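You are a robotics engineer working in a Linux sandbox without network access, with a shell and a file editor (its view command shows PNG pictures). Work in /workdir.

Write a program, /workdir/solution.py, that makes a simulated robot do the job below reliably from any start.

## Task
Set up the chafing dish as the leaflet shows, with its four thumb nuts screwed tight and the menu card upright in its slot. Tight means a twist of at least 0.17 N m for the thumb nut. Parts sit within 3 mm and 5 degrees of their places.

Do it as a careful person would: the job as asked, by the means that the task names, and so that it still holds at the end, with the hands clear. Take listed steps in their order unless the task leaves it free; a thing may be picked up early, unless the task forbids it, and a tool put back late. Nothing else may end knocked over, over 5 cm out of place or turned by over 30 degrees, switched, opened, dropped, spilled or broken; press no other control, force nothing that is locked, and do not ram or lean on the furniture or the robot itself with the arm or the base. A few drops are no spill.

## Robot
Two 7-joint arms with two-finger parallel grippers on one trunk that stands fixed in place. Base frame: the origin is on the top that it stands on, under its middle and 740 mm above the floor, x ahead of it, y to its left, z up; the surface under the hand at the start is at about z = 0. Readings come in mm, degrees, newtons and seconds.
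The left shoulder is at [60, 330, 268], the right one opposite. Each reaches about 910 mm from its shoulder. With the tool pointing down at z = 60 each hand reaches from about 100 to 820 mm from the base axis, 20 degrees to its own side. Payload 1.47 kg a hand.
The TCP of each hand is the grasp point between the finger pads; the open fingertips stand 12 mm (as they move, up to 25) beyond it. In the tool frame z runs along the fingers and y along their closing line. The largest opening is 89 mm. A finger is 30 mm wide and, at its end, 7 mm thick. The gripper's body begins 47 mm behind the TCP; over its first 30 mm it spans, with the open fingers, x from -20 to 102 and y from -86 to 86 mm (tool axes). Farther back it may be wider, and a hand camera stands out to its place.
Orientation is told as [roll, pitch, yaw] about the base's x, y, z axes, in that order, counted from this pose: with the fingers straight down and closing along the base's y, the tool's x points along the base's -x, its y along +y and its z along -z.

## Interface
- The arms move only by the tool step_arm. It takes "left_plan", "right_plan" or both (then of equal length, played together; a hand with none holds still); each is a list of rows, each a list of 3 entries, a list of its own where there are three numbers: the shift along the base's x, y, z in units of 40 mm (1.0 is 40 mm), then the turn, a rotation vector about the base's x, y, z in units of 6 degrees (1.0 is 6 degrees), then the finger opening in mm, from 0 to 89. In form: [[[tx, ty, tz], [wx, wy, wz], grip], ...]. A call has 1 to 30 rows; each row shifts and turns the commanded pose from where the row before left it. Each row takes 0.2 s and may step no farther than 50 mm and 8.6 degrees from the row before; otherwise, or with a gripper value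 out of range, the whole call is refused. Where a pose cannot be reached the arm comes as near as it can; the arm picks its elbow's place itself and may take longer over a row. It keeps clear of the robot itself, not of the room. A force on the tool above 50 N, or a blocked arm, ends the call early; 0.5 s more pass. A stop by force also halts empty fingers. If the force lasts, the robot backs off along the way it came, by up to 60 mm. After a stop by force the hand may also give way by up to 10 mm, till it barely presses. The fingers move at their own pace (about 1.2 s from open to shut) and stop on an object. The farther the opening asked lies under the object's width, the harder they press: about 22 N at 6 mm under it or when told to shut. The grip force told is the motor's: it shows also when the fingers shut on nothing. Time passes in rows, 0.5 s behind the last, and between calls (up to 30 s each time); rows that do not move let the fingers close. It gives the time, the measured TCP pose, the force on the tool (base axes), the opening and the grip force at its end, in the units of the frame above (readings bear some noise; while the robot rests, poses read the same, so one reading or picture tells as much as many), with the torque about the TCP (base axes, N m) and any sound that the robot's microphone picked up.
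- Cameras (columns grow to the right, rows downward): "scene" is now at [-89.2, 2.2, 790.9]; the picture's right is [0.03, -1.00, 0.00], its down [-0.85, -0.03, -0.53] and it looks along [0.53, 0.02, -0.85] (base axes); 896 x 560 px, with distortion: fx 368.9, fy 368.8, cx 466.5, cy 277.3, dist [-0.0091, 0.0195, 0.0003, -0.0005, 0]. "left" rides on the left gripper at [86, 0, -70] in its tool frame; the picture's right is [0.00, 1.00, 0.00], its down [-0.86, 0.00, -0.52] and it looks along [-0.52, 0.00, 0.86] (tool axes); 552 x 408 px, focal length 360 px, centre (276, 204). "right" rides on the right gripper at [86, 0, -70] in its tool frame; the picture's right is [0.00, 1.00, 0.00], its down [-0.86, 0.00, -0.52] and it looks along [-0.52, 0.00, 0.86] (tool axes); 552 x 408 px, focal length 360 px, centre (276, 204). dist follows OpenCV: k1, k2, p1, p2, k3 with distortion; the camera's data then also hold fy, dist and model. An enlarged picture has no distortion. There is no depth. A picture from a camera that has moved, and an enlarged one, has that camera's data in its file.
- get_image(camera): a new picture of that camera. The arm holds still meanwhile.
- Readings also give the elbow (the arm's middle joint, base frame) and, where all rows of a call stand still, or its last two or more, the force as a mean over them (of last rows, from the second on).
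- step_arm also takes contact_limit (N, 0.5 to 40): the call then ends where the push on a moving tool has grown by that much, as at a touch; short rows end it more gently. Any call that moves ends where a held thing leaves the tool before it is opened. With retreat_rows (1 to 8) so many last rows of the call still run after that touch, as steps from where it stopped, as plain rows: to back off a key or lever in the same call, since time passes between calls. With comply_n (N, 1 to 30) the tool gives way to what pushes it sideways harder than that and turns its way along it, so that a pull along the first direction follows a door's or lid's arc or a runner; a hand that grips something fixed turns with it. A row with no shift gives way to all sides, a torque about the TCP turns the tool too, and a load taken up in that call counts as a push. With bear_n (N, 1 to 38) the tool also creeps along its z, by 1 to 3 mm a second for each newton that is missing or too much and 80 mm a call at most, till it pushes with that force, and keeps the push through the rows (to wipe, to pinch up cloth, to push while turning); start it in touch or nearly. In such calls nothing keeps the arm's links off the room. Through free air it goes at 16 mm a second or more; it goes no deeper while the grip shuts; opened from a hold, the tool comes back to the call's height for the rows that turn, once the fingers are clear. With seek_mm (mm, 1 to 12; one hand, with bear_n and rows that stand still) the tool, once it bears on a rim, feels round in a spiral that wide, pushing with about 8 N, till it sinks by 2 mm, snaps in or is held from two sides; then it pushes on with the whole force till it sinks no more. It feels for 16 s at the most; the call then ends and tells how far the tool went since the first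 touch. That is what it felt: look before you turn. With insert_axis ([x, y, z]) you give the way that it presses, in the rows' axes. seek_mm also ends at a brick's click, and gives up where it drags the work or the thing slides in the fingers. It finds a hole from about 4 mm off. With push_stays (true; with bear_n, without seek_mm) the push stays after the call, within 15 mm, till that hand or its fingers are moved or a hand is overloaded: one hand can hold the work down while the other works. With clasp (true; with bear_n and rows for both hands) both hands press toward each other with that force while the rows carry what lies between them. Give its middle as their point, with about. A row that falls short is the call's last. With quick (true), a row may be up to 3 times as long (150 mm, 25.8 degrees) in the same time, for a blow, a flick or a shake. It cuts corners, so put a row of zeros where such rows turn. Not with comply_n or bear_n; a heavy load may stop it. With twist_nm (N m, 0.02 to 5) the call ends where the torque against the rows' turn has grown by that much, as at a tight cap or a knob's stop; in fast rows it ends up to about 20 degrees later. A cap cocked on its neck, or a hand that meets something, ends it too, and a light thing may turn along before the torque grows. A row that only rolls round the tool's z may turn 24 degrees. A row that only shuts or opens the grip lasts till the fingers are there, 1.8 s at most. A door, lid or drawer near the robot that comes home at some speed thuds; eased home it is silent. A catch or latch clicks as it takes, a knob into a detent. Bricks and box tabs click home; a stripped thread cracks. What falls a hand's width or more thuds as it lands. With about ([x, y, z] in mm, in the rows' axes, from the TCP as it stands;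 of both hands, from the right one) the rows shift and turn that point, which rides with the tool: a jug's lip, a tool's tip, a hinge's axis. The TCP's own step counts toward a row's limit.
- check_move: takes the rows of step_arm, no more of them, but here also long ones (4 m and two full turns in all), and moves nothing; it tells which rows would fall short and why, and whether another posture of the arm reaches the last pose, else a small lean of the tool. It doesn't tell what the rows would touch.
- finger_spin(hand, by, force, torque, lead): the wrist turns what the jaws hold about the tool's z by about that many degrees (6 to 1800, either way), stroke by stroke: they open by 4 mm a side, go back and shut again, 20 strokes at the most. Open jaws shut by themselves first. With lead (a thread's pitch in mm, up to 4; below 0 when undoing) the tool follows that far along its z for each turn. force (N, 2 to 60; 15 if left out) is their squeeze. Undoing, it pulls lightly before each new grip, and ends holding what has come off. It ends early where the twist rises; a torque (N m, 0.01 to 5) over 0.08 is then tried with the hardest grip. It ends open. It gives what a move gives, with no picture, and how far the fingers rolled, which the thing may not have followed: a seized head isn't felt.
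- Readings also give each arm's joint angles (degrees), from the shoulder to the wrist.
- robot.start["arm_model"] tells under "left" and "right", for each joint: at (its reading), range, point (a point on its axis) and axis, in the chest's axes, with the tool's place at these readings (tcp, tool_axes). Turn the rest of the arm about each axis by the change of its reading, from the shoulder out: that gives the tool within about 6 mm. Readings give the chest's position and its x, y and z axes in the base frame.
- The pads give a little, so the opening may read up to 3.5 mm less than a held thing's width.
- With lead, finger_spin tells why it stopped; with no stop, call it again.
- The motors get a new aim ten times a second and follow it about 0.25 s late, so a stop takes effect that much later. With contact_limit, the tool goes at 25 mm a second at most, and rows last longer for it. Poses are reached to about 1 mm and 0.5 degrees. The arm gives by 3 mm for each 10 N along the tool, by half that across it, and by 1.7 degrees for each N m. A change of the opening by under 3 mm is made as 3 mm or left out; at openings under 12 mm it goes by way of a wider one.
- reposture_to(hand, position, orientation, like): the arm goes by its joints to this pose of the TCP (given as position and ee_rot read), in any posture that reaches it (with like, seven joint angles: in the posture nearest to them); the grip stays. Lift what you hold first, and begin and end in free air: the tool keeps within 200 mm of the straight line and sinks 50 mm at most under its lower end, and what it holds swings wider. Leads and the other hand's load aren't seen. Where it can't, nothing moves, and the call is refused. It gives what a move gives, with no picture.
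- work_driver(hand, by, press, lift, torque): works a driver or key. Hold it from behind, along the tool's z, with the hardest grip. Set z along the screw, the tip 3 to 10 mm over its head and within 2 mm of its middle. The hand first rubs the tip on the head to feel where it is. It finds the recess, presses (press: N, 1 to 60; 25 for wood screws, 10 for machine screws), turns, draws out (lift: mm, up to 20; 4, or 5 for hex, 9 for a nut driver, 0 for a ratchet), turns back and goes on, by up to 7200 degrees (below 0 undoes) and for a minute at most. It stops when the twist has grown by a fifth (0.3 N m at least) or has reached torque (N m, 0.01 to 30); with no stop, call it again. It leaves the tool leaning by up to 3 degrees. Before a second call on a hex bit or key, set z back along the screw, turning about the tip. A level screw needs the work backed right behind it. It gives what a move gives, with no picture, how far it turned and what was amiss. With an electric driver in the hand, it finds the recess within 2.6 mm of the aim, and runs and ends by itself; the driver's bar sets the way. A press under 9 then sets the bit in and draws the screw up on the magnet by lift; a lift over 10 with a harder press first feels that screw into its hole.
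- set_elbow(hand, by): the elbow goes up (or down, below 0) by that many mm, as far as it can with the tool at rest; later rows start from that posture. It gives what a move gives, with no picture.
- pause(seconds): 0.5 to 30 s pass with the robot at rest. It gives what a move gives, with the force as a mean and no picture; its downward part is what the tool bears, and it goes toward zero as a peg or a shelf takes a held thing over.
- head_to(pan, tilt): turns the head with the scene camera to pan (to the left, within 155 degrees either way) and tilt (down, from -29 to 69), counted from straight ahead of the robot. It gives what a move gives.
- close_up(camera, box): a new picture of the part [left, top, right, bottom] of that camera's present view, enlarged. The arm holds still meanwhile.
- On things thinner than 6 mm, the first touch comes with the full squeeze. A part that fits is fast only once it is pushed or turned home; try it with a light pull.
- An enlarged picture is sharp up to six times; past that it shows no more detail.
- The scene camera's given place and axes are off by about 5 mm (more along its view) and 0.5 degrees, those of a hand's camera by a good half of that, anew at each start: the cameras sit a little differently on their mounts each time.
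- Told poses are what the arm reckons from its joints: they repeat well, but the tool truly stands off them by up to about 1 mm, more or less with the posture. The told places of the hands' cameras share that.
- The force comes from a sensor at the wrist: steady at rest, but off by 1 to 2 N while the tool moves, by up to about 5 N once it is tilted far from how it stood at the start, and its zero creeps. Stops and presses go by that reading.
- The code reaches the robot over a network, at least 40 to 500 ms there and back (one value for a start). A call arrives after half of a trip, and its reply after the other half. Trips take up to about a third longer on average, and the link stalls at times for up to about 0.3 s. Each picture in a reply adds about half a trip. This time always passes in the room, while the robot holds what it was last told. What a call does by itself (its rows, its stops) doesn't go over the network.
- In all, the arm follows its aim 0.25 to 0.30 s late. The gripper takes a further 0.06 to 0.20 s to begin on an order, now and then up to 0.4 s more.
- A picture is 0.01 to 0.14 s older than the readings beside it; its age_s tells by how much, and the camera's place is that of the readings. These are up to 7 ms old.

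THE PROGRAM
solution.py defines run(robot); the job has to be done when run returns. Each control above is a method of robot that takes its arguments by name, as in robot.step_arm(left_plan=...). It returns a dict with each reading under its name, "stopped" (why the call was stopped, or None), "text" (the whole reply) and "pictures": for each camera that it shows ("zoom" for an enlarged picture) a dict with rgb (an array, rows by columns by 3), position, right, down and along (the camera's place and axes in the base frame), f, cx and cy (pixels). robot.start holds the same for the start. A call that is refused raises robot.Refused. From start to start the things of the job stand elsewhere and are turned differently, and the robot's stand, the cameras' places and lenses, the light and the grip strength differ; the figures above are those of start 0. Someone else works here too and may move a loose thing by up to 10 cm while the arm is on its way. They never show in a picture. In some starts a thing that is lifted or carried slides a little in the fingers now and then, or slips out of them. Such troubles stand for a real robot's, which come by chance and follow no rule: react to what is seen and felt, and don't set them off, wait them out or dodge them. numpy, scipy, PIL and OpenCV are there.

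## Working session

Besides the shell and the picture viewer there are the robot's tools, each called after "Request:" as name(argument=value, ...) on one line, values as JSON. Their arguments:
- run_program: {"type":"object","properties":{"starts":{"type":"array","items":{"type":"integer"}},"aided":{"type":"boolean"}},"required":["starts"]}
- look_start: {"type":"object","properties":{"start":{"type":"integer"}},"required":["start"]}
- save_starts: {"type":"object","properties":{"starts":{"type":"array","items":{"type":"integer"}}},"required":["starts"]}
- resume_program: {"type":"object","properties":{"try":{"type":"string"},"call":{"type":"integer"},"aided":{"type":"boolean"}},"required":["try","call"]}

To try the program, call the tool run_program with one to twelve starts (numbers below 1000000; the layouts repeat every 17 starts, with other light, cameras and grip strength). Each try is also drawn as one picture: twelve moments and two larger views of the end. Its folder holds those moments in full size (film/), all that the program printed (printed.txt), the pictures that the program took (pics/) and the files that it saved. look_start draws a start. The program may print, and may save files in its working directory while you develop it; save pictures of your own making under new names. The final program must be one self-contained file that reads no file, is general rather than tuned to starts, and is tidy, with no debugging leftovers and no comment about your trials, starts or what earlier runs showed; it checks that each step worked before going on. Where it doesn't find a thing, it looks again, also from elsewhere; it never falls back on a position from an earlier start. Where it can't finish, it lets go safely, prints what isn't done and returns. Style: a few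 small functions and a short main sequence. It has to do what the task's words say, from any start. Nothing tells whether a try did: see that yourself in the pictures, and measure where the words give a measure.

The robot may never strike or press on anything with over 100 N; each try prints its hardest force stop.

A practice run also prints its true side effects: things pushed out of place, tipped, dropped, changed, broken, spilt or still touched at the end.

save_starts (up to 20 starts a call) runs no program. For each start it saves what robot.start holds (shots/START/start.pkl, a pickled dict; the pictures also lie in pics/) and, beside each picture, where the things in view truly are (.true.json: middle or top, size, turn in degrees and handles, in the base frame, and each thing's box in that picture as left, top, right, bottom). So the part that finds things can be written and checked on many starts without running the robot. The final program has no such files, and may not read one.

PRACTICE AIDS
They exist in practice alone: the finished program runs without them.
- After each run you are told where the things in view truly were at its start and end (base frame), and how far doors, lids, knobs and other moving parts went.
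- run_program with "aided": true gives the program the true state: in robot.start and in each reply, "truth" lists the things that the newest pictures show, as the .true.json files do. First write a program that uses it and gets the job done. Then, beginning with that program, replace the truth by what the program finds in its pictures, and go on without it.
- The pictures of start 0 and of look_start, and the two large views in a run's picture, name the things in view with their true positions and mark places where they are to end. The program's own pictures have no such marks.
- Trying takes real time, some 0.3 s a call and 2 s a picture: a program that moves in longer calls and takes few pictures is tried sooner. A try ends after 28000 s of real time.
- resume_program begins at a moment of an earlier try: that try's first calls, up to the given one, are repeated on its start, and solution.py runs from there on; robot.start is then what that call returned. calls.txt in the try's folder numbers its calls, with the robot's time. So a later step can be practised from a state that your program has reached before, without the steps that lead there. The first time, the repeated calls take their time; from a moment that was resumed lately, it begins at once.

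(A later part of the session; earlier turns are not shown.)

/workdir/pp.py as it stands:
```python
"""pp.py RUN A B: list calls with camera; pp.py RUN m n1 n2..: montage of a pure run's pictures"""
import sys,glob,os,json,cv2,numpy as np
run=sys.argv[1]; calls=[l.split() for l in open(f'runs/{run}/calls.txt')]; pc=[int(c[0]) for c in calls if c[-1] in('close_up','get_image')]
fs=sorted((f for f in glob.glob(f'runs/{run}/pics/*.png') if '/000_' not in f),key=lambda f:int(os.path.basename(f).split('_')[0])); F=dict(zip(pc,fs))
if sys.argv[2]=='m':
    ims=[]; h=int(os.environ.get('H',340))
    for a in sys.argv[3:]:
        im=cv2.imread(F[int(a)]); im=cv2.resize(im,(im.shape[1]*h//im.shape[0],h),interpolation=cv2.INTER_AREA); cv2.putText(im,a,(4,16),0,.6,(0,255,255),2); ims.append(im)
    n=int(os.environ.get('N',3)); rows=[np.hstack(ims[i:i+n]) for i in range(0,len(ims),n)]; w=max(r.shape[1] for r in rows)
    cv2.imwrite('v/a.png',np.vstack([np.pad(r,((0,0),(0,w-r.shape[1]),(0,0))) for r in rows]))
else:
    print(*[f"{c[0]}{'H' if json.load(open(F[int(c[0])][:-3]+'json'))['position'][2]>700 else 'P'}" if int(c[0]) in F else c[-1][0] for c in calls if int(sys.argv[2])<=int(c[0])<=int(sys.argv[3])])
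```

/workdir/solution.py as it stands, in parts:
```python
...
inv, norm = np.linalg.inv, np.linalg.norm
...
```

Request:
run_program(starts=[270,271,272,273,274,275,276,277,278,279,280,281])

```text
start 270: the program ran to its end; ended at 146 s after 56 calls; force stops 0; side effects: none; picture: runs/051_start270/film.png
truly, at the start (base frame, mm): burner tray middle [545.0, -101.0, 17.0], turned 133.0 degrees; square leg middle [782.0, -59.0, 66.0], turned 144.0 degrees; square leg middle [742.0, -30.0, 66.0], turned 144.0 degrees; square leg middle [701.0, -1.0, 66.0], turned 144.0 degrees; fuel can middle [427.0, 259.0, 21.0], turned 123.0 degrees; fuel can middle [362.0, 341.0, 21.0], turned 120.0 degrees; pan frame middle [872.0, -249.0, 6.0], turned 136.0 degrees; water pan middle [717.0, -405.0, 35.0], turned 127.0 degrees; food dish middle [294.0, 28.0, 32.0], turned -140.0 degrees; dish lid middle [386.0, 123.0, 16.0], turned -143.0 degrees; food dish middle [131.0, 147.0, 32.0], turned -111.0 degrees; dish lid middle [251.0, 241.0, 16.0], turned -143.0 degrees; menu card middle [585.0, 86.0, 32.0], turned 144.0 degrees; thumb nut middle [558.0, 186.0, 10.0], turned 126.0 degrees; thumb nut middle [498.0, 200.0, 10.0], turned 141.0 degrees; thumb nut middle [507.0, 134.0, 10.0], turned 103.0 degrees
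truly, at the end (base frame, mm): burner tray middle [545.0, -101.0, 17.0], turned 133.0 degrees; square leg middle [782.0, -59.0, 66.0], turned 144.0 degrees; square leg middle [742.0, -30.0, 66.0], turned 144.0 degrees; square leg middle [701.0, -1.0, 66.0], turned 144.0 degrees; fuel can middle [427.0, 259.0, 21.0], turned 123.0 degrees; fuel can middle [362.0, 341.0, 21.0], turned 120.0 degrees; pan frame middle [872.0, -249.0, 6.0], turned 136.0 degrees; water pan middle [717.0, -405.0, 35.0], turned 127.0 degrees; food dish middle [294.0, 28.0, 32.0], turned -140.0 degrees; dish lid middle [386.0, 123.0, 16.0], turned -143.0 degrees; food dish middle [131.0, 147.0, 32.0], turned -111.0 degrees; dish lid middle [251.0, 241.0, 16.0], turned -143.0 degrees; menu card middle [585.0, 86.0, 32.0], turned 144.0 degrees; thumb nut middle [558.0, 186.0, 10.0], turned 126.0 degrees; thumb nut middle [498.0, 200.0, 10.0], turned 141.0 degrees; thumb nut middle [507.0, 134.0, 10.0], turned 103.0 degrees
Giving up: a burner tray can't be found
Not in place: fuel can, leg, pan frame, thumb nut, water pan, food dish, dish lid, menu card

start 271: the program ran to its end; ended at 1666 s after 710 calls; force stops 0; side effects: none; picture: runs/051_start271/film.png
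truly, at the start (base frame, mm): burner tray middle [549.0, -81.0, 17.0], turned 140.0 degrees; square leg middle [789.0, -56.0, 66.0], turned 137.0 degrees; square leg middle [753.0, -22.0, 66.0], turned 137.0 degrees; square leg middle [716.0, 13.0, 66.0], turned 137.0 degrees; square leg middle [679.0, 47.0, 66.0], turned 137.0 degrees; fuel can middle [434.0, 281.0, 21.0], turned 145.0 degrees; fuel can middle [319.0, 341.0, 21.0], turned 140.0 degrees; pan frame middle [903.0, -270.0, 6.0], turned 133.0 degrees; water pan middle [710.0, -404.0, 35.0], turned 133.0 degrees; food dish middle [298.0, 32.0, 32.0], turned -131.0 degrees; dish lid middle [388.0, 115.0, 16.0], turned -135.0 degrees; food dish middle [122.0, 143.0, 32.0], turned -116.0 degrees; dish lid middle [237.0, 267.0, 16.0], turned -145.0 degrees; menu card middle [610.0, 111.0, 33.0], turned 137.0 degrees; thumb nut middle [533.0, 192.0, 10.0], turned 161.0 degrees; thumb nut middle [488.0, 219.0, 10.0], turned 156.0 degrees
truly, at the end (base frame, mm): burner tray middle [549.0, -81.0, 17.0], turned 140.0 degrees; square leg middle [398.0, -47.0, 73.0], turned 48.0 degrees; square leg middle [476.0, 45.0, 73.0], turned -132.0 degrees; square leg middle [685.0, -133.0, 73.0], turned 138.0 degrees; square leg middle [607.0, -224.0, 73.0], turned 138.0 degrees; fuel can middle [584.0, -125.0, 33.0], turned 150.0 degrees; fuel can middle [500.0, -54.0, 33.0], turned 145.0 degrees; pan frame middle [543.0, -90.0, 118.0], turned 139.0 degrees; water pan middle [542.0, -90.0, 116.0], turned 139.0 degrees; food dish middle [582.0, -124.0, 117.0], turned 140.0 degrees; dish lid middle [583.0, -126.0, 157.0], turned 140.0 degrees; food dish middle [500.0, -56.0, 117.0], turned 139.0 degrees; dish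 lid middle [501.0, -56.0, 157.0], turned 140.0 degrees; menu card middle [606.0, -14.0, 40.0], turned 140.0 degrees; thumb nut middle [476.0, 45.0, 134.0], turned 160.0 degrees; thumb nut middle [398.0, -47.0, 134.0], turned 140.0 degrees

start 272: the program ran to its end; ended at 1766 s after 781 calls; force stops 0; side effects: none; picture: runs/051_start272/film.png
truly, at the start (base frame, mm): burner tray middle [525.0, -119.0, 17.0], turned 138.0 degrees; square leg middle [771.0, -76.0, 66.0], turned 144.0 degrees; square leg middle [731.0, -46.0, 66.0], turned 144.0 degrees; square leg middle [690.0, -17.0, 66.0], turned 144.0 degrees; square leg middle [650.0, 12.0, 66.0], turned 144.0 degrees; fuel can middle [405.0, 251.0, 21.0], turned 129.0 degrees; fuel can middle [367.0, 343.0, 21.0], turned 127.0 degrees; pan frame middle [891.0, -307.0, 6.0], turned 139.0 degrees; water pan middle [684.0, -392.0, 35.0], turned 133.0 degrees; food dish middle [288.0, 21.0, 32.0], turned -149.0 degrees; dish lid middle [384.0, 120.0, 16.0], turned -129.0 degrees; food dish middle [148.0, 149.0, 32.0], turned -139.0 degrees; dish lid middle [268.0, 235.0, 16.0], turned -139.0 degrees; menu card middle [573.0, 68.0, 33.0], turned 144.0 degrees; thumb nut middle [526.0, 179.0, 10.0], turned 131.0 degrees; thumb nut middle [485.0, 224.0, 10.0], turned 153.0 degrees
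truly, at the end (base frame, mm): burner tray middle [525.0, -119.0, 17.0], turned 138.0 degrees; square leg middle [376.0, -80.0, 73.0], turned 46.0 degrees; square leg middle [660.0, -174.0, 73.0], turned 138.0 degrees; square leg middle [456.0, 9.0, 73.0], turned 136.0 degrees; square leg middle [579.0, -263.0, 73.0], turned 136.0 degrees; fuel can middle [559.0, -164.0, 33.0], turned 132.0 degrees; fuel can middle [477.0, -91.0, 33.0], turned 130.0 degrees; pan frame middle [518.0, -128.0, 118.0], turned 138.0 degrees; water pan middle [518.0, -128.0, 116.0], turned 138.0 degrees; food dish middle [556.0, -163.0, 117.0], turned 139.0 degrees; dish lid middle [479.0, -92.0, 157.0], turned 138.0 degrees; food dish middle [477.0, -92.0, 117.0], turned -42.0 degrees; dish lid middle [557.0, -162.0, 157.0], turned 139.0 degrees; menu card middle [586.0, -52.0, 40.0], turned 138.0 degrees; thumb nut middle [456.0, 9.0, 134.0], turned 124.0 degrees; thumb nut middle [376.0, -80.0, 134.0], turned -176.0 degrees
Trying again: the thumb nut is not where it should be

start 273: the program ran to its end; ended at 1677 s after 830 calls; force stops 0; side effects: none; picture: runs/051_start273/film.png
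truly, at the start (base frame, mm): burner tray middle [567.0, 108.0, 17.0], turned 88.0 degrees; square leg middle [734.0, -37.0, 66.0], turned 95.0 degrees; square leg middle [730.0, 13.0, 66.0], turned 95.0 degrees; square leg middle [726.0, 63.0, 66.0], turned 95.0 degrees; square leg middle [722.0, 113.0, 66.0], turned 95.0 degrees; fuel can middle [759.0, 442.0, 21.0], turned 99.0 degrees; fuel can middle [719.0, 533.0, 21.0], turned 85.0 degrees; pan frame middle [691.0, -251.0, 6.0], turned 90.0 degrees; water pan middle [481.0, -203.0, 35.0], turned 89.0 degrees; food dish middle [474.0, 360.0, 32.0], turned -167.0 degrees; dish lid middle [606.0, 357.0, 16.0], turned -180.0 degrees; food dish middle [416.0, 528.0, 32.0], turned -175.0 degrees; dish lid middle [587.0, 541.0, 16.0], turned -169.0 degrees; menu card middle [714.0, 208.0, 33.0], turned 95.0 degrees; thumb nut middle [761.0, 310.0, 10.0], turned 80.0 degrees; thumb nut middle [686.0, 419.0, 10.0], turned 79.0 degrees
truly, at the end (base frame, mm): burner tray middle [528.0, 109.0, 17.0], turned 88.0 degrees; square leg middle [453.0, -26.0, 73.0], turned 86.0 degrees; square leg middle [461.0, 248.0, 73.0], turned 176.0 degrees; square leg middle [573.0, -29.0, 73.0], turned 86.0 degrees; fuel can middle [515.0, 55.0, 33.0], turned 98.0 degrees; fuel can middle [519.0, 165.0, 33.0], turned 83.0 degrees; pan frame middle [518.0, 109.0, 118.0], turned 88.0 degrees; water pan middle [519.0, 109.0, 116.0], turned 89.0 degrees; food dish middle [520.0, 56.0, 117.0], turned -91.0 degrees; dish lid middle [519.0, 162.0, 157.0], turned 88.0 degrees; food dish middle [521.0, 162.0, 117.0], turned 89.0 degrees; dish lid middle [516.0, 56.0, 157.0], turned -92.0 degrees; menu card middle [619.0, 107.0,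 40.0], turned 88.0 degrees; thumb nut middle [573.0, -29.0, 134.0], turned 68.0 degrees; thumb nut middle [461.0, 248.0, 134.0], turned 77.0 degrees; thumb nut middle [581.0, 244.0, 134.0], turned 90.0 degrees
Trying again: the thumb nut is not where it should be
Trying again: the food dish has slipped

start 274: the program ran to its end; ended at 1838 s after 745 calls; force stops 0; side effects: none; picture: runs/051_start274/film.png
truly, at the start (base frame, mm): burner tray middle [522.0, -91.0, 17.0], turned 134.0 degrees; square leg middle [757.0, -60.0, 66.0], turned 140.0 degrees; square leg middle [718.0, -28.0, 66.0], turned 141.0 degrees; square leg middle [707.0, 5.0, 62.0], turned 141.0 degrees; square leg middle [657.0, 22.0, 63.0], turned 141.0 degrees; fuel can middle [434.0, 264.0, 21.0], turned 153.0 degrees; fuel can middle [378.0, 324.0, 21.0], turned 136.0 degrees; pan frame middle [909.0, -268.0, 6.0], turned 134.0 degrees; water pan middle [695.0, -391.0, 35.0], turned 143.0 degrees; food dish middle [282.0, 28.0, 32.0], turned -136.0 degrees; dish lid middle [371.0, 109.0, 16.0], turned -140.0 degrees; food dish middle [146.0, 154.0, 32.0], turned -145.0 degrees; dish lid middle [263.0, 255.0, 16.0], turned -125.0 degrees; menu card middle [568.0, 99.0, 32.0], turned 141.0 degrees; thumb nut middle [527.0, 177.0, 10.0], turned 139.0 degrees; thumb nut middle [487.0, 220.0, 10.0], turned 125.0 degrees
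truly, at the end (base frame, mm): burner tray middle [494.0, -118.0, 17.0], turned 135.0 degrees; square leg middle [347.0, -70.0, 73.0], turned -138.0 degrees; square leg middle [433.0, 14.0, 73.0], turned 132.0 degrees; square leg middle [539.0, -265.0, 73.0], turned 132.0 degrees; square leg middle [625.0, -181.0, 73.0], turned 132.0 degrees; fuel can middle [525.0, -164.0, 33.0], turned 152.0 degrees; fuel can middle [448.0, -87.0, 33.0], turned 135.0 degrees; pan frame middle [487.0, -126.0, 118.0], turned 135.0 degrees; water pan middle [487.0, -125.0, 116.0], turned 135.0 degrees; food dish middle [524.0, -161.0, 117.0], turned 135.0 degrees; dish lid middle [524.0, -161.0, 157.0], turned 135.0 degrees; food dish middle [449.0, -87.0, 117.0], turned -45.0 degrees; dish lid middle [450.0, -87.0, 157.0], turned -45.0 degrees; menu card middle [558.0, -53.0, 40.0], turned 135.0 degrees; thumb nut middle [433.0, 14.0, 134.0], turned 127.0 degrees; thumb nut middle [347.0, -70.0, 134.0], turned 101.0 degrees
Trying again: the leg is not where it should be
Trying again: the leg is not where it should be
Trying again: the thumb nut is not where it should be

start 275: the program ran to its end; ended at 2080 s after 804 calls; force stops 0; side effects: none; picture: runs/051_start275/film.png
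truly, at the start (base frame, mm): burner tray middle [524.0, -118.0, 17.0], turned 132.0 degrees; square leg middle [739.0, -83.0, 66.0], turned 141.0 degrees; square leg middle [701.0, -52.0, 66.0], turned 141.0 degrees; square leg middle [662.0, -20.0, 66.0], turned 141.0 degrees; square leg middle [623.0, 11.0, 66.0], turned 141.0 degrees; fuel can middle [443.0, 268.0, 21.0], turned 149.0 degrees; fuel can middle [330.0, 352.0, 21.0], turned 117.0 degrees; pan frame middle [858.0, -268.0, 6.0], turned 139.0 degrees; water pan middle [692.0, -432.0, 35.0], turned 134.0 degrees; food dish middle [269.0, -11.0, 32.0], turned -120.0 degrees; dish lid middle [375.0, 93.0, 16.0], turned -138.0 degrees; food dish middle [144.0, 151.0, 32.0], turned -154.0 degrees; dish lid middle [272.0, 240.0, 16.0], turned -137.0 degrees; menu card middle [549.0, 71.0, 33.0], turned 141.0 degrees; thumb nut middle [551.0, 193.0, 10.0], turned 144.0 degrees; thumb nut middle [511.0, 217.0, 10.0], turned 124.0 degrees
truly, at the end (base frame, mm): burner tray middle [495.0, -143.0, 17.0], turned 132.0 degrees; square leg middle [350.0, -90.0, 73.0], turned 40.0 degrees; square leg middle [623.0, -212.0, 73.0], turned 130.0 degrees; square leg middle [534.0, -293.0, 73.0], turned 130.0 degrees; square leg middle [439.0, -9.0, 73.0], turned 130.0 degrees; fuel can middle [523.0, -192.0, 33.0], turned 146.0 degrees; fuel can middle [450.0, -111.0, 33.0], turned 115.0 degrees; pan frame middle [487.0, -151.0, 118.0], turned 132.0 degrees; water pan middle [486.0, -151.0, 116.0], turned 132.0 degrees; food dish middle [523.0, -192.0, 117.0], turned -48.0 degrees; dish lid middle [523.0, -190.0, 157.0], turned 132.0 degrees; food dish middle [451.0, -113.0, 117.0], turned 132.0 degrees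; dish lid middle [451.0, -112.0, 157.0], turned 132.0 degrees; menu card middle [563.0, -83.0, 40.0], turned 132.0 degrees; thumb nut middle [439.0, -9.0, 134.0], turned 131.0 degrees; thumb nut middle [350.0, -90.0, 134.0], turned 118.0 degrees
Trying again: the pan frame is not where it should be
Trying again: the food dish has slipped

start 276: the program ran to its end; ended at 1727 s after 787 calls; force stops 0; side effects: none; picture: runs/051_start276/film.png
truly, at the start (base frame, mm): burner tray middle [556.0, -86.0, 17.0], turned 139.0 degrees; square leg middle [755.0, -72.0, 66.0], turned 135.0 degrees; square leg middle [720.0, -36.0, 66.0], turned 135.0 degrees; square leg middle [685.0, -1.0, 66.0], turned 135.0 degrees; square leg middle [650.0, 35.0, 66.0], turned 135.0 degrees; fuel can middle [424.0, 253.0, 21.0], turned 137.0 degrees; fuel can middle [337.0, 365.0, 21.0], turned 148.0 degrees; pan frame middle [880.0, -277.0, 6.0], turned 135.0 degrees; water pan middle [709.0, -426.0, 35.0], turned 141.0 degrees; food dish middle [285.0, 22.0, 32.0], turned -144.0 degrees; dish lid middle [386.0, 113.0, 16.0], turned -130.0 degrees; food dish middle [117.0, 115.0, 32.0], turned -96.0 degrees; dish lid middle [248.0, 247.0, 16.0], turned -131.0 degrees; menu card middle [583.0, 102.0, 33.0], turned 135.0 degrees; thumb nut middle [544.0, 198.0, 10.0], turned 143.0 degrees; thumb nut middle [486.0, 217.0, 10.0], turned 132.0 degrees
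truly, at the end (base frame, mm): burner tray middle [530.0, -115.0, 17.0], turned 139.0 degrees; square leg middle [380.0, -79.0, 73.0], turned 47.0 degrees; square leg middle [588.0, -258.0, 73.0], turned 137.0 degrees; square leg middle [458.0, 11.0, 73.0], turned 138.0 degrees; fuel can middle [565.0, -160.0, 33.0], turned 142.0 degrees; fuel can middle [482.0, -87.0, 33.0], turned 152.0 degrees; pan frame middle [523.0, -124.0, 118.0], turned 139.0 degrees; water pan middle [523.0, -122.0, 116.0], turned 139.0 degrees; food dish middle [563.0, -156.0, 117.0], turned 140.0 degrees; dish lid middle [564.0, -157.0, 157.0], turned 139.0 degrees; food dish middle [483.0, -89.0, 117.0], turned 140.0 degrees; dish lid middle [482.0, -89.0, 157.0], turned 140.0 degrees; menu card middle [590.0, -47.0, 40.0], turned 139.0 degrees; thumb nut middle [458.0, 11.0, 134.0], turned 154.0 degrees; thumb nut middle [380.0, -79.0, 134.0], turned 127.0 degrees; thumb nut middle [588.0, -258.0, 134.0], turned 144.0 degrees
Trying again: the leg has slipped
Trying again: the thumb nut doesn't go in

start 277: the program ran to its end; ended at 1655 s after 708 calls; force stops 0; side effects: none; picture: runs/051_start277/film.png
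truly, at the start (base frame, mm): burner tray middle [543.0, 113.0, 17.0], turned 91.0 degrees; square leg middle [732.0, -47.0, 66.0], turned 91.0 degrees; square leg middle [732.0, 3.0, 66.0], turned 91.0 degrees; square leg middle [731.0, 53.0, 66.0], turned 91.0 degrees; square leg middle [730.0, 103.0, 66.0], turned 91.0 degrees; fuel can middle [751.0, 449.0, 21.0], turned 85.0 degrees; fuel can middle [759.0, 560.0, 21.0], turned 89.0 degrees; pan frame middle [674.0, -273.0, 6.0], turned 93.0 degrees; water pan middle [476.0, -209.0, 35.0], turned 90.0 degrees; food dish middle [470.0, 366.0, 32.0], turned -180.0 degrees; dish lid middle [601.0, 365.0, 16.0], turned 173.0 degrees; food dish middle [432.0, 527.0, 32.0], turned 177.0 degrees; dish lid middle [563.0, 560.0, 16.0], turned 179.0 degrees; menu card middle [729.0, 198.0, 33.0], turned 91.0 degrees; thumb nut middle [767.0, 320.0, 10.0], turned 88.0 degrees; thumb nut middle [780.0, 370.0, 10.0], turned 93.0 degrees
truly, at the end (base frame, mm): burner tray middle [483.0, 96.0, 17.0], turned 98.0 degrees; square leg middle [431.0, -49.0, 73.0], turned 96.0 degrees; square leg middle [395.0, 222.0, 73.0], turned 5.0 degrees; square leg middle [514.0, 238.0, 73.0], turned 96.0 degrees; fuel can middle [466.0, 149.0, 33.0], turned 94.0 degrees; fuel can middle [480.0, 41.0, 33.0], turned 97.0 degrees; pan frame middle [473.0, 96.0, 118.0], turned 98.0 degrees; water pan middle [472.0, 96.0, 116.0], turned 98.0 degrees; food dish middle [480.0, 43.0, 117.0], turned 98.0 degrees; dish lid middle [467.0, 147.0, 157.0], turned 98.0 degrees; food dish middle [466.0, 147.0, 117.0], turned 98.0 degrees; dish lid middle [480.0, 42.0, 157.0], turned 98.0 degrees; menu card middle [573.0, 109.0, 40.0], turned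 98.0 degrees; thumb nut middle [395.0, 222.0, 134.0], turned 82.0 degrees; thumb nut middle [431.0, -49.0, 134.0], turned 75.0 degrees; thumb nut middle [514.0, 238.0, 134.0], turned 97.0 degrees

start 278: the program ran to its end; ended at 1749 s after 817 calls; force stops 0; side effects: none; picture: runs/051_start278/film.png
truly, at the start (base frame, mm): burner tray middle [539.0, -94.0, 17.0], turned 133.0 degrees; square leg middle [750.0, -101.0, 66.0], turned 126.0 degrees; square leg middle [720.0, -60.0, 66.0], turned 126.0 degrees; square leg middle [691.0, -20.0, 66.0], turned 126.0 degrees; square leg middle [661.0, 20.0, 66.0], turned 126.0 degrees; fuel can middle [421.0, 266.0, 21.0], turned 160.0 degrees; fuel can middle [350.0, 326.0, 21.0], turned 116.0 degrees; pan frame middle [870.0, -260.0, 6.0], turned 133.0 degrees; water pan middle [695.0, -374.0, 35.0], turned 136.0 degrees; food dish middle [291.0, 8.0, 32.0], turned -141.0 degrees; dish lid middle [384.0, 120.0, 16.0], turned -141.0 degrees; food dish middle [122.0, 78.0, 32.0], turned -135.0 degrees; dish lid middle [224.0, 260.0, 16.0], turned -156.0 degrees; menu card middle [605.0, 97.0, 33.0], turned 126.0 degrees; thumb nut middle [547.0, 185.0, 10.0], turned 153.0 degrees; thumb nut middle [511.0, 230.0, 10.0], turned 117.0 degrees
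truly, at the end (base frame, mm): burner tray middle [539.0, -94.0, 17.0], turned 133.0 degrees; square leg middle [393.0, -43.0, 73.0], turned 42.0 degrees; square leg middle [480.0, 39.0, 73.0], turned 43.0 degrees; square leg middle [668.0, -159.0, 73.0], turned 132.0 degrees; square leg middle [581.0, -242.0, 73.0], turned 132.0 degrees; fuel can middle [569.0, -141.0, 33.0], turned 159.0 degrees; fuel can middle [493.0, -62.0, 33.0], turned 115.0 degrees; pan frame middle [531.0, -103.0, 118.0], turned 133.0 degrees; water pan middle [531.0, -102.0, 116.0], turned 134.0 degrees; food dish middle [567.0, -139.0, 117.0], turned 134.0 degrees; dish lid middle [568.0, -140.0, 157.0], turned 133.0 degrees; food dish middle [494.0, -63.0, 117.0], turned -46.0 degrees; dish lid middle [494.0, -63.0, 157.0], turned 133.0 degrees; menu card middle [603.0, -33.0, 40.0], turned 133.0 degrees; thumb nut middle [480.0, 39.0, 134.0], turned 142.0 degrees; thumb nut middle [393.0, -43.0, 134.0], turned 59.0 degrees
Trying again: the pan frame has slipped
Trying again: the thumb nut has slipped

start 279: the program ran to its end; ended at 1672 s after 689 calls; force stops 0; side effects: none; picture: runs/051_start279/film.png
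truly, at the start (base frame, mm): burner tray middle [531.0, -95.0, 17.0], turned 136.0 degrees; square leg middle [772.0, -41.0, 66.0], turned 135.0 degrees; square leg middle [737.0, -5.0, 66.0], turned 135.0 degrees; square leg middle [702.0, 30.0, 66.0], turned 135.0 degrees; square leg middle [667.0, 66.0, 66.0], turned 135.0 degrees; fuel can middle [403.0, 254.0, 21.0], turned 138.0 degrees; fuel can middle [341.0, 304.0, 21.0], turned 129.0 degrees; pan frame middle [874.0, -317.0, 6.0], turned 137.0 degrees; water pan middle [697.0, -437.0, 35.0], turned 133.0 degrees; food dish middle [284.0, 10.0, 32.0], turned -138.0 degrees; dish lid middle [392.0, 113.0, 16.0], turned -133.0 degrees; food dish middle [114.0, 79.0, 32.0], turned -138.0 degrees; dish lid middle [231.0, 222.0, 16.0], turned -144.0 degrees; menu card middle [600.0, 133.0, 33.0], turned 135.0 degrees; thumb nut middle [538.0, 104.0, 10.0], turned 156.0 degrees; thumb nut middle [536.0, 198.0, 10.0], turned 154.0 degrees
truly, at the end (base frame, mm): burner tray middle [531.0, -95.0, 17.0], turned 136.0 degrees; square leg middle [383.0, -52.0, 73.0], turned 46.0 degrees; square leg middle [664.0, -154.0, 73.0], turned 135.0 degrees; square leg middle [581.0, -241.0, 73.0], turned 134.0 degrees; square leg middle [465.0, 34.0, 73.0], turned 135.0 degrees; fuel can middle [563.0, -142.0, 33.0], turned 140.0 degrees; pan frame middle [524.0, -104.0, 118.0], turned 136.0 degrees; water pan middle [523.0, -104.0, 116.0], turned 136.0 degrees; food dish middle [561.0, -140.0, 117.0], turned 137.0 degrees; dish lid middle [485.0, -68.0, 157.0], turned 136.0 degrees; food dish middle [485.0, -67.0, 117.0], turned -44.0 degrees; dish lid middle [561.0, -141.0, 157.0], turned 137.0 degrees; menu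 card middle [593.0, -29.0, 40.0], turned 136.0 degrees; thumb nut middle [383.0, -52.0, 134.0], turned 152.0 degrees; thumb nut middle [465.0, 34.0, 134.0], turned 139.0 degrees; thumb nut middle [664.0, -154.0, 134.0], turned 105.0 degrees

start 280: the program ran to its end; ended at 1725 s after 706 calls; force stops 0; side effects: none; picture: runs/051_start280/film.png
truly, at the start (base frame, mm): burner tray middle [566.0, -86.0, 17.0], turned 140.0 degrees; square leg middle [767.0, -67.0, 66.0], turned 135.0 degrees; square leg middle [732.0, -32.0, 66.0], turned 135.0 degrees; square leg middle [697.0, 4.0, 66.0], turned 135.0 degrees; square leg middle [661.0, 39.0, 66.0], turned 135.0 degrees; fuel can middle [402.0, 227.0, 21.0], turned 135.0 degrees; fuel can middle [334.0, 356.0, 21.0], turned 111.0 degrees; pan frame middle [866.0, -264.0, 6.0], turned 138.0 degrees; water pan middle [727.0, -404.0, 35.0], turned 134.0 degrees; food dish middle [284.0, -8.0, 32.0], turned -141.0 degrees; dish lid middle [364.0, 99.0, 16.0], turned -132.0 degrees; food dish middle [122.0, 113.0, 32.0], turned -158.0 degrees; dish lid middle [218.0, 254.0, 16.0], turned -151.0 degrees; menu card middle [594.0, 106.0, 33.0], turned 135.0 degrees; thumb nut middle [553.0, 190.0, 10.0], turned 131.0 degrees; thumb nut middle [505.0, 217.0, 10.0], turned 126.0 degrees
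truly, at the end (base frame, mm): burner tray middle [540.0, -116.0, 17.0], turned 140.0 degrees; square leg middle [389.0, -83.0, 73.0], turned 48.0 degrees; square leg middle [466.0, 9.0, 73.0], turned 139.0 degrees; square leg middle [601.0, -258.0, 73.0], turned 138.0 degrees; fuel can middle [576.0, -159.0, 33.0], turned 140.0 degrees; fuel can middle [491.0, -90.0, 33.0], turned 116.0 degrees; pan frame middle [535.0, -124.0, 118.0], turned 141.0 degrees; water pan middle [533.0, -124.0, 116.0], turned 141.0 degrees; food dish middle [575.0, -157.0, 117.0], turned 141.0 degrees; dish lid middle [575.0, -157.0, 157.0], turned 140.0 degrees; food dish middle [493.0, -92.0, 117.0], turned 140.0 degrees; dish lid middle [493.0, -91.0, 157.0], turned 140.0 degrees; menu card middle [599.0, -46.0, 40.0], turned 140.0 degrees; thumb nut middle [466.0, 9.0, 134.0], turned 132.0 degrees; thumb nut middle [389.0, -83.0, 134.0], turned 102.0 degrees; thumb nut middle [601.0, -258.0, 134.0], turned 112.0 degrees
Trying again: the thumb nut doesn't go in

start 281: the program ran to its end; ended at 1707 s after 740 calls; force stops 0; side effects: none; picture: runs/051_start281/film.png
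truly, at the start (base frame, mm): burner tray middle [528.0, -102.0, 17.0], turned 128.0 degrees; square leg middle [759.0, -58.0, 66.0], turned 131.0 degrees; square leg middle [726.0, -20.0, 66.0], turned 131.0 degrees; square leg middle [694.0, 17.0, 66.0], turned 131.0 degrees; square leg middle [661.0, 55.0, 66.0], turned 131.0 degrees; fuel can middle [438.0, 278.0, 21.0], turned 126.0 degrees; fuel can middle [298.0, 343.0, 21.0], turned 174.0 degrees; pan frame middle [890.0, -272.0, 6.0], turned 138.0 degrees; water pan middle [714.0, -397.0, 35.0], turned 138.0 degrees; food dish middle [275.0, 17.0, 32.0], turned -133.0 degrees; dish lid middle [388.0, 115.0, 16.0], turned -135.0 degrees; food dish middle [95.0, 70.0, 32.0], turned -138.0 degrees; dish lid middle [225.0, 212.0, 16.0], turned -143.0 degrees; menu card middle [599.0, 127.0, 33.0], turned 131.0 degrees; thumb nut middle [527.0, 188.0, 10.0], turned 146.0 degrees; thumb nut middle [487.0, 232.0, 10.0], turned 157.0 degrees
truly, at the end (base frame, mm): burner tray middle [528.0, -102.0, 17.0], turned 128.0 degrees; square leg middle [388.0, -37.0, 73.0], turned -144.0 degrees; square leg middle [556.0, -254.0, 73.0], turned 126.0 degrees; square leg middle [482.0, 36.0, 73.0], turned 126.0 degrees; square leg middle [650.0, -180.0, 73.0], turned 126.0 degrees; fuel can middle [552.0, -153.0, 33.0], turned 119.0 degrees; pan frame middle [519.0, -109.0, 118.0], turned 128.0 degrees; water pan middle [519.0, -110.0, 116.0], turned 128.0 degrees; food dish middle [550.0, -151.0, 117.0], turned -52.0 degrees; dish lid middle [487.0, -66.0, 157.0], turned -52.0 degrees; food dish middle [487.0, -67.0, 117.0], turned -52.0 degrees; dish lid middle [551.0, -151.0, 157.0], turned 127.0 degrees;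 menu card middle [599.0, -46.0, 40.0], turned 128.0 degrees; thumb nut middle [482.0, 36.0, 134.0], turned 128.0 degrees; thumb nut middle [388.0, -37.0, 134.0], turned 142.0 degrees; thumb nut middle [650.0, -180.0, 134.0], turned 96.0 degrees
Trying again: the fuel can is not where it should be
Trying again: the dish lid has slipped
```

```bash
cd /workdir && cp solution.py solution_051.py && rm -rf src_051 && cp -r src src_051 && cat > /tmp/m.py <<'E'
import numpy as np
D={271:((549,-81,140),(543,-90),(542,-90),(582,-124),(583,-126),(500,-56),(501,-56),(606,-14),(584,-125),(500,-54)),
272:((525,-119,138),(518,-128),(518,-128),(556,-163),(557,-162),(477,-92),(479,-92),(586,-52),(559,-164),(477,-91)),
273:((528,109,88),(518,109),(519,109),(520,56),(516,56),(521,162),(519,162),(619,107),(515,55),(519,165)),
274:((494,-118,135),(487,-126),(487,-125),(524,-161),(524,-161),(449,-87),(450,-87),(558,-53),(525,-164),(448,-87)),
275:((495,-143,132),(487,-151),(486,-151),(523,-192),(523,-190),(451,-113),(451,-112),(563,-83),(523,-192),(450,-111)),
276:((530,-115,139),(523,-124),(523,-122),(563,-156),(564,-157),(483,-89),(482,-89),(590,-47),(565,-160),(482,-87)),
277:((483,96,98),(473,96),(472,96),(480,43),(480,42),(466,147),(467,147),(573,109),(480,41),(466,149)),
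278:((539,-94,133),(531,-103),(531,-102),(567,-139),(568,-140),(494,-63),(494,-63),(603,-33),(569,-141),(493,-62)),
279:((531,-95,136),(524,-104),(523,-104),(561,-140),(561,-141),(485,-67),(485,-68),(593,-29),(563,-142)),
280:((540,-116,140.4),(535,-124),(533,-124),(575,-157),(575,-157),(493,-92),(493,-91),(599,-46),(576,-159),(491,-90)),
281:((528,-102,128),(519,-109),(519,-110),(550,-151),(551,-151),(487,-67),(487,-66),(599,-46),(552,-153))}
G=[(0,0),(0,0),(-53,0),(-53,0),(53,0),(53,0),(0,-102),(-55,0),(55,0)]
print('frame pan dish lid dish lid card can can | lid-dish')
for k,(t,*ps) in D.items():
    a=np.radians(t[2]); R=np.array([[np.cos(a),-np.sin(a)],[np.sin(a),np.cos(a)]])
    e=[(np.array(p)-t[:2])@R-[0,11]-g for p,g in zip(ps,G)]
    print(k,np.linalg.norm(e,axis=1).round(1),np.linalg.norm(e[3]-e[2]).round(1),np.linalg.norm(e[5]-e[4]).round(1))
E
python /tmp/m.py; export OMP_NUM_THREADS=1; python rp3.py 051_start277 75 2>&1 | grep -e "burner" -e "#" -e Trying | cut -c1-170 | tail -22
```

```text
frame pan dish lid dish lid card can can | lid-dish
271 [1.2 0.6 0.7 2.5 1.5 0.7 3.1 0.2 0.2] 2.2 1.0
272 [0.9 0.9 1.1 0.6 1.3 0.8 0.6 0.5 0.7] 1.4 2.0
273 [1.1 2.  4.9 0.9 2.2 0.4 1.2 0.6 0.7] 4.0 2.0
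274 [0.8 1.1 2.3 2.3 1.3 1.8 0.7 0.7 0.7] 0.0 1.0
275 [0.7 1.  2.4 0.8 2.1 1.1 1.  1.  1.5] 2.0 1.0
276 [0.7 1.3 2.1 1.6 0.5 0.9 0.7 0.9 0.8] 1.4 1.0
277 [1.8 1.5 1.1 0.5 1.3 2.3 0.4 1.  1.5] 1.0 1.0
278 [1.5 0.5 1.3 0.9 0.8 0.8 2.8 0.9 0.8] 1.4 0.0
279 [1.3 1.1 0.6 1.4 0.9 1.9 1.3 0.9] 1.0 1.0
280 [2.1 0.5 1.7 1.7 1.6 0.9 1.  0.8 0.7] 0.0 1.0
281 [0.4 1.3 2.  1.1 0.3 1.1 0.7 1.5] 1.0 1.0
12    detect burner tray [  30 1050 -600  680] ['(530.3 99.5 0.0|0.0 0.0 91.1)'] 4.4s
18    fit burner tray 1 OK q0.85 n191 (535.5 114.5 -6.7|0.1 0.2 91.6) d [ 5.3 15.1 -6.7] [-0.2  0.1  0.5]  0.0s
20    fit burner tray 1 OK q0.85 n91 (534.5 115.8 -5.9|0.2 0.1 91.5) d [-1.   1.3 -5.9] [-0.1  0.2 -0.1]  0.0s
23    fit burner tray 1 OK q0.91 n192 (529.7 116.5 -6.9|0.2 0.1 91.6) d [-5.3  1.4 -6.9] [-0.1  0.2  0. ]  0.0s
25    fit burner tray 1 OK q0.85 n88 (528.1 111.7 -6.2|-0.1 -0.1 91.6) d [-5.2 -3.9 -6.2] [ 0.1 -0.1  0. ]  0.0s
31    fit burner tray 1 OK q0.74 n191 (528.8 116.0 -1.7|-0.1 -0.1 90.9) d [-2.7  2.2 -1.7] [ 0.1 -0.1 -0.9]  0.1s
35    fit burner tray 1 FAIL q0.17 n98 (529.5 123.5 1.1|-0.0 -0.0 92.5) d [0.6 7.6 1.1] [ 0.  -0.   1.6]  0.1s
40    detect burner tray [399. 659. -14. 246.] ['(470.6 81.7 0.0|0.0 0.0 97.6)'] 1.5s
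43    fit burner tray 1 FAIL q0.23 n182 (471.7 77.4 -0.8|0.2 -0.1 97.4) d [ 1.1 -4.3 -0.8] [ 0.1  0.2 -0.2]  0.1s
43    detect burner tray [341. 601. -48. 212.] ['(469.2 98.0 0.0|0.0 0.0 97.5)'] 1.1s
47    fit burner tray 1 OK q0.88 n87 (474.0 90.4 -1.5|0.2 0.1 97.5) d [ 4.8 -7.6 -1.5] [-0.1  0.2  0.1]  0.0s
49    fit burner tray 1 OK q0.93 n199 (475.7 92.0 -2.0|0.4 0.1 97.5) d [ 4.1 -2.1 -2. ] [-0.1  0.4 -0. ]  0.0s
52    fit burner tray 1 OK q0.77 n91 (475.5 99.0 -1.6|-0.0 0.0 97.6) d [ 2.5  5.5 -1.6] [-0.  -0.   0.1]  0.0s
59 # 59 scene asked [251. 148. 475. 288.] recorded [253. 160.] 224
60 # 60 scene asked [253. 160. 477. 300.] recorded [251. 147.] 224
73    fit burner tray 1 OK q0.94 n101 (473.1 95.0 0.0|0.0 -0.0 98.2) d [ 0.7 -0.   0. ] [0.  0.  0.5]  0.0s
```

View /workdir/runs/051_start273/film.png

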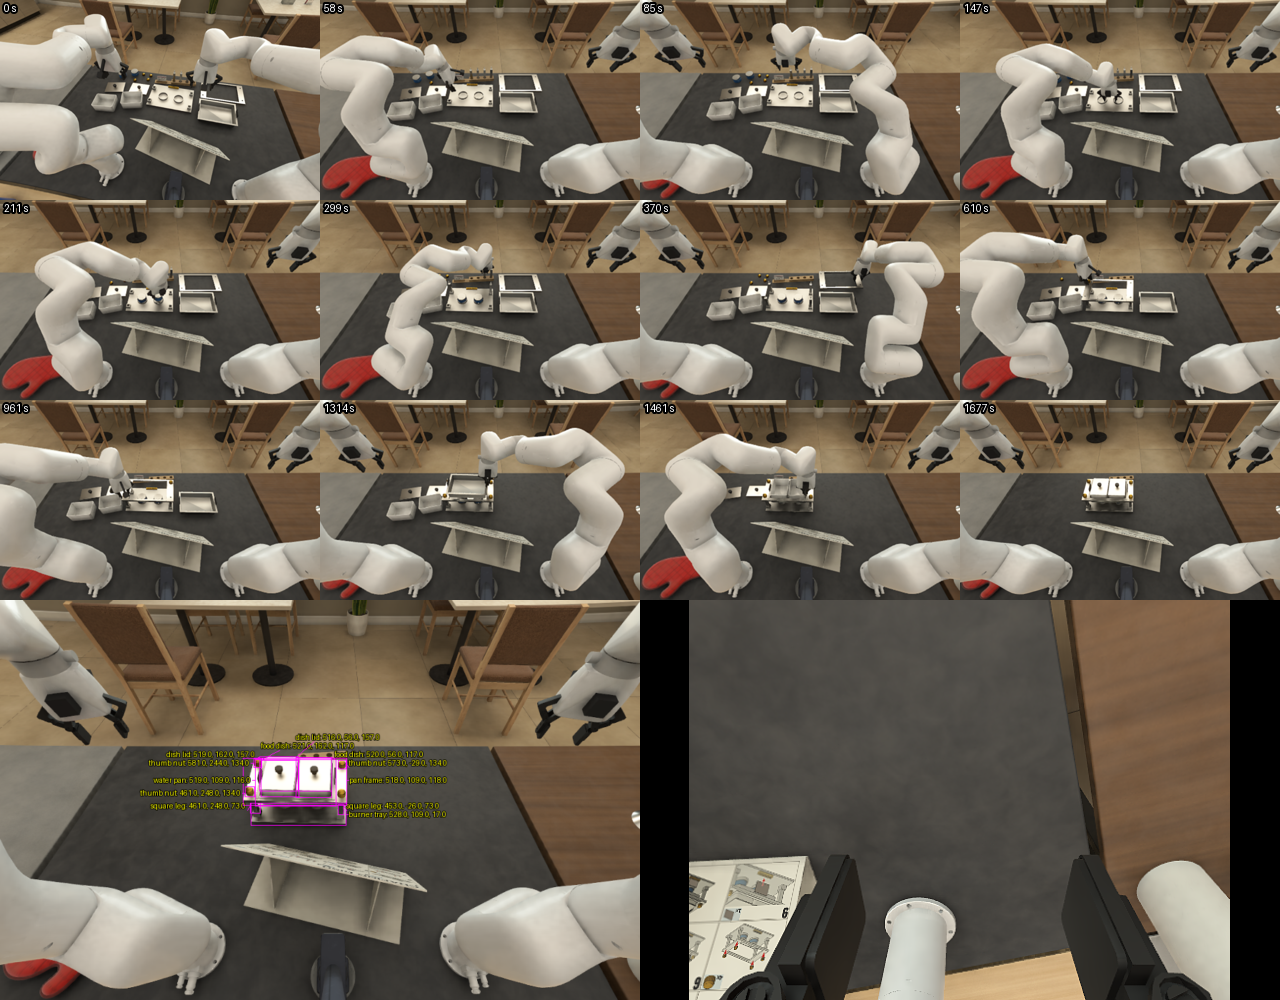

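```bash
cd /workdir && export OMP_NUM_THREADS=1; python pp.py 051_start273 520 830
```

```text
520P 521P 522H s s s s s s s s r 532P 533H r 535P r s 538P s 540P s s s s s s s s s r 551P 552H r s 555H r s 558P s 560P s s 563P s s s s s r s 571H 572H r r 575P r r 578P r 580P r s r s 585P s 587P s s 590P s r r 594P 595P 596H s 598P 599P 600H s s s s s r 607P 608H r s 611H r s 614P s 616P s s 619P s r r r 624P 625P 626H s 628P 629P 630H s s s s s s s s s r 641P 642H r s 645P s 647P s s s s s s s r 656P 657H r s 660P s 662P s 664P s s s s s s s s r 674P 675H r r s 679P s 681P s s s s s s s r 690P 691H r s 694H r s 697P s 699P s s 702P s r r r 707P 708P 709H s 711P 712P 713H s s s s s s s s s r 724P 725H r s 728P s 730P s s s s s s r 738P 739H r s 742H r s 745P s 747P s s 750P s r r r r 756P 757P 758H s 760P 761P 762H s s s s s s r 770P 771H r r s 775P s 777P s s s s s s s r 786P 787H r s 790H r s 793P s 795P s s 798P s r 801P 802P 803H s 805P 806P 807H s s s s s s s r s 817P s s s s s s s s s 827P 828H r s
```

```bash
cd /workdir && export OMP_NUM_THREADS=1; N=3 H=408 python pp.py 051_start273 m 551 607 641 656 674 690 724 738 786
```

```text
(no output)
```

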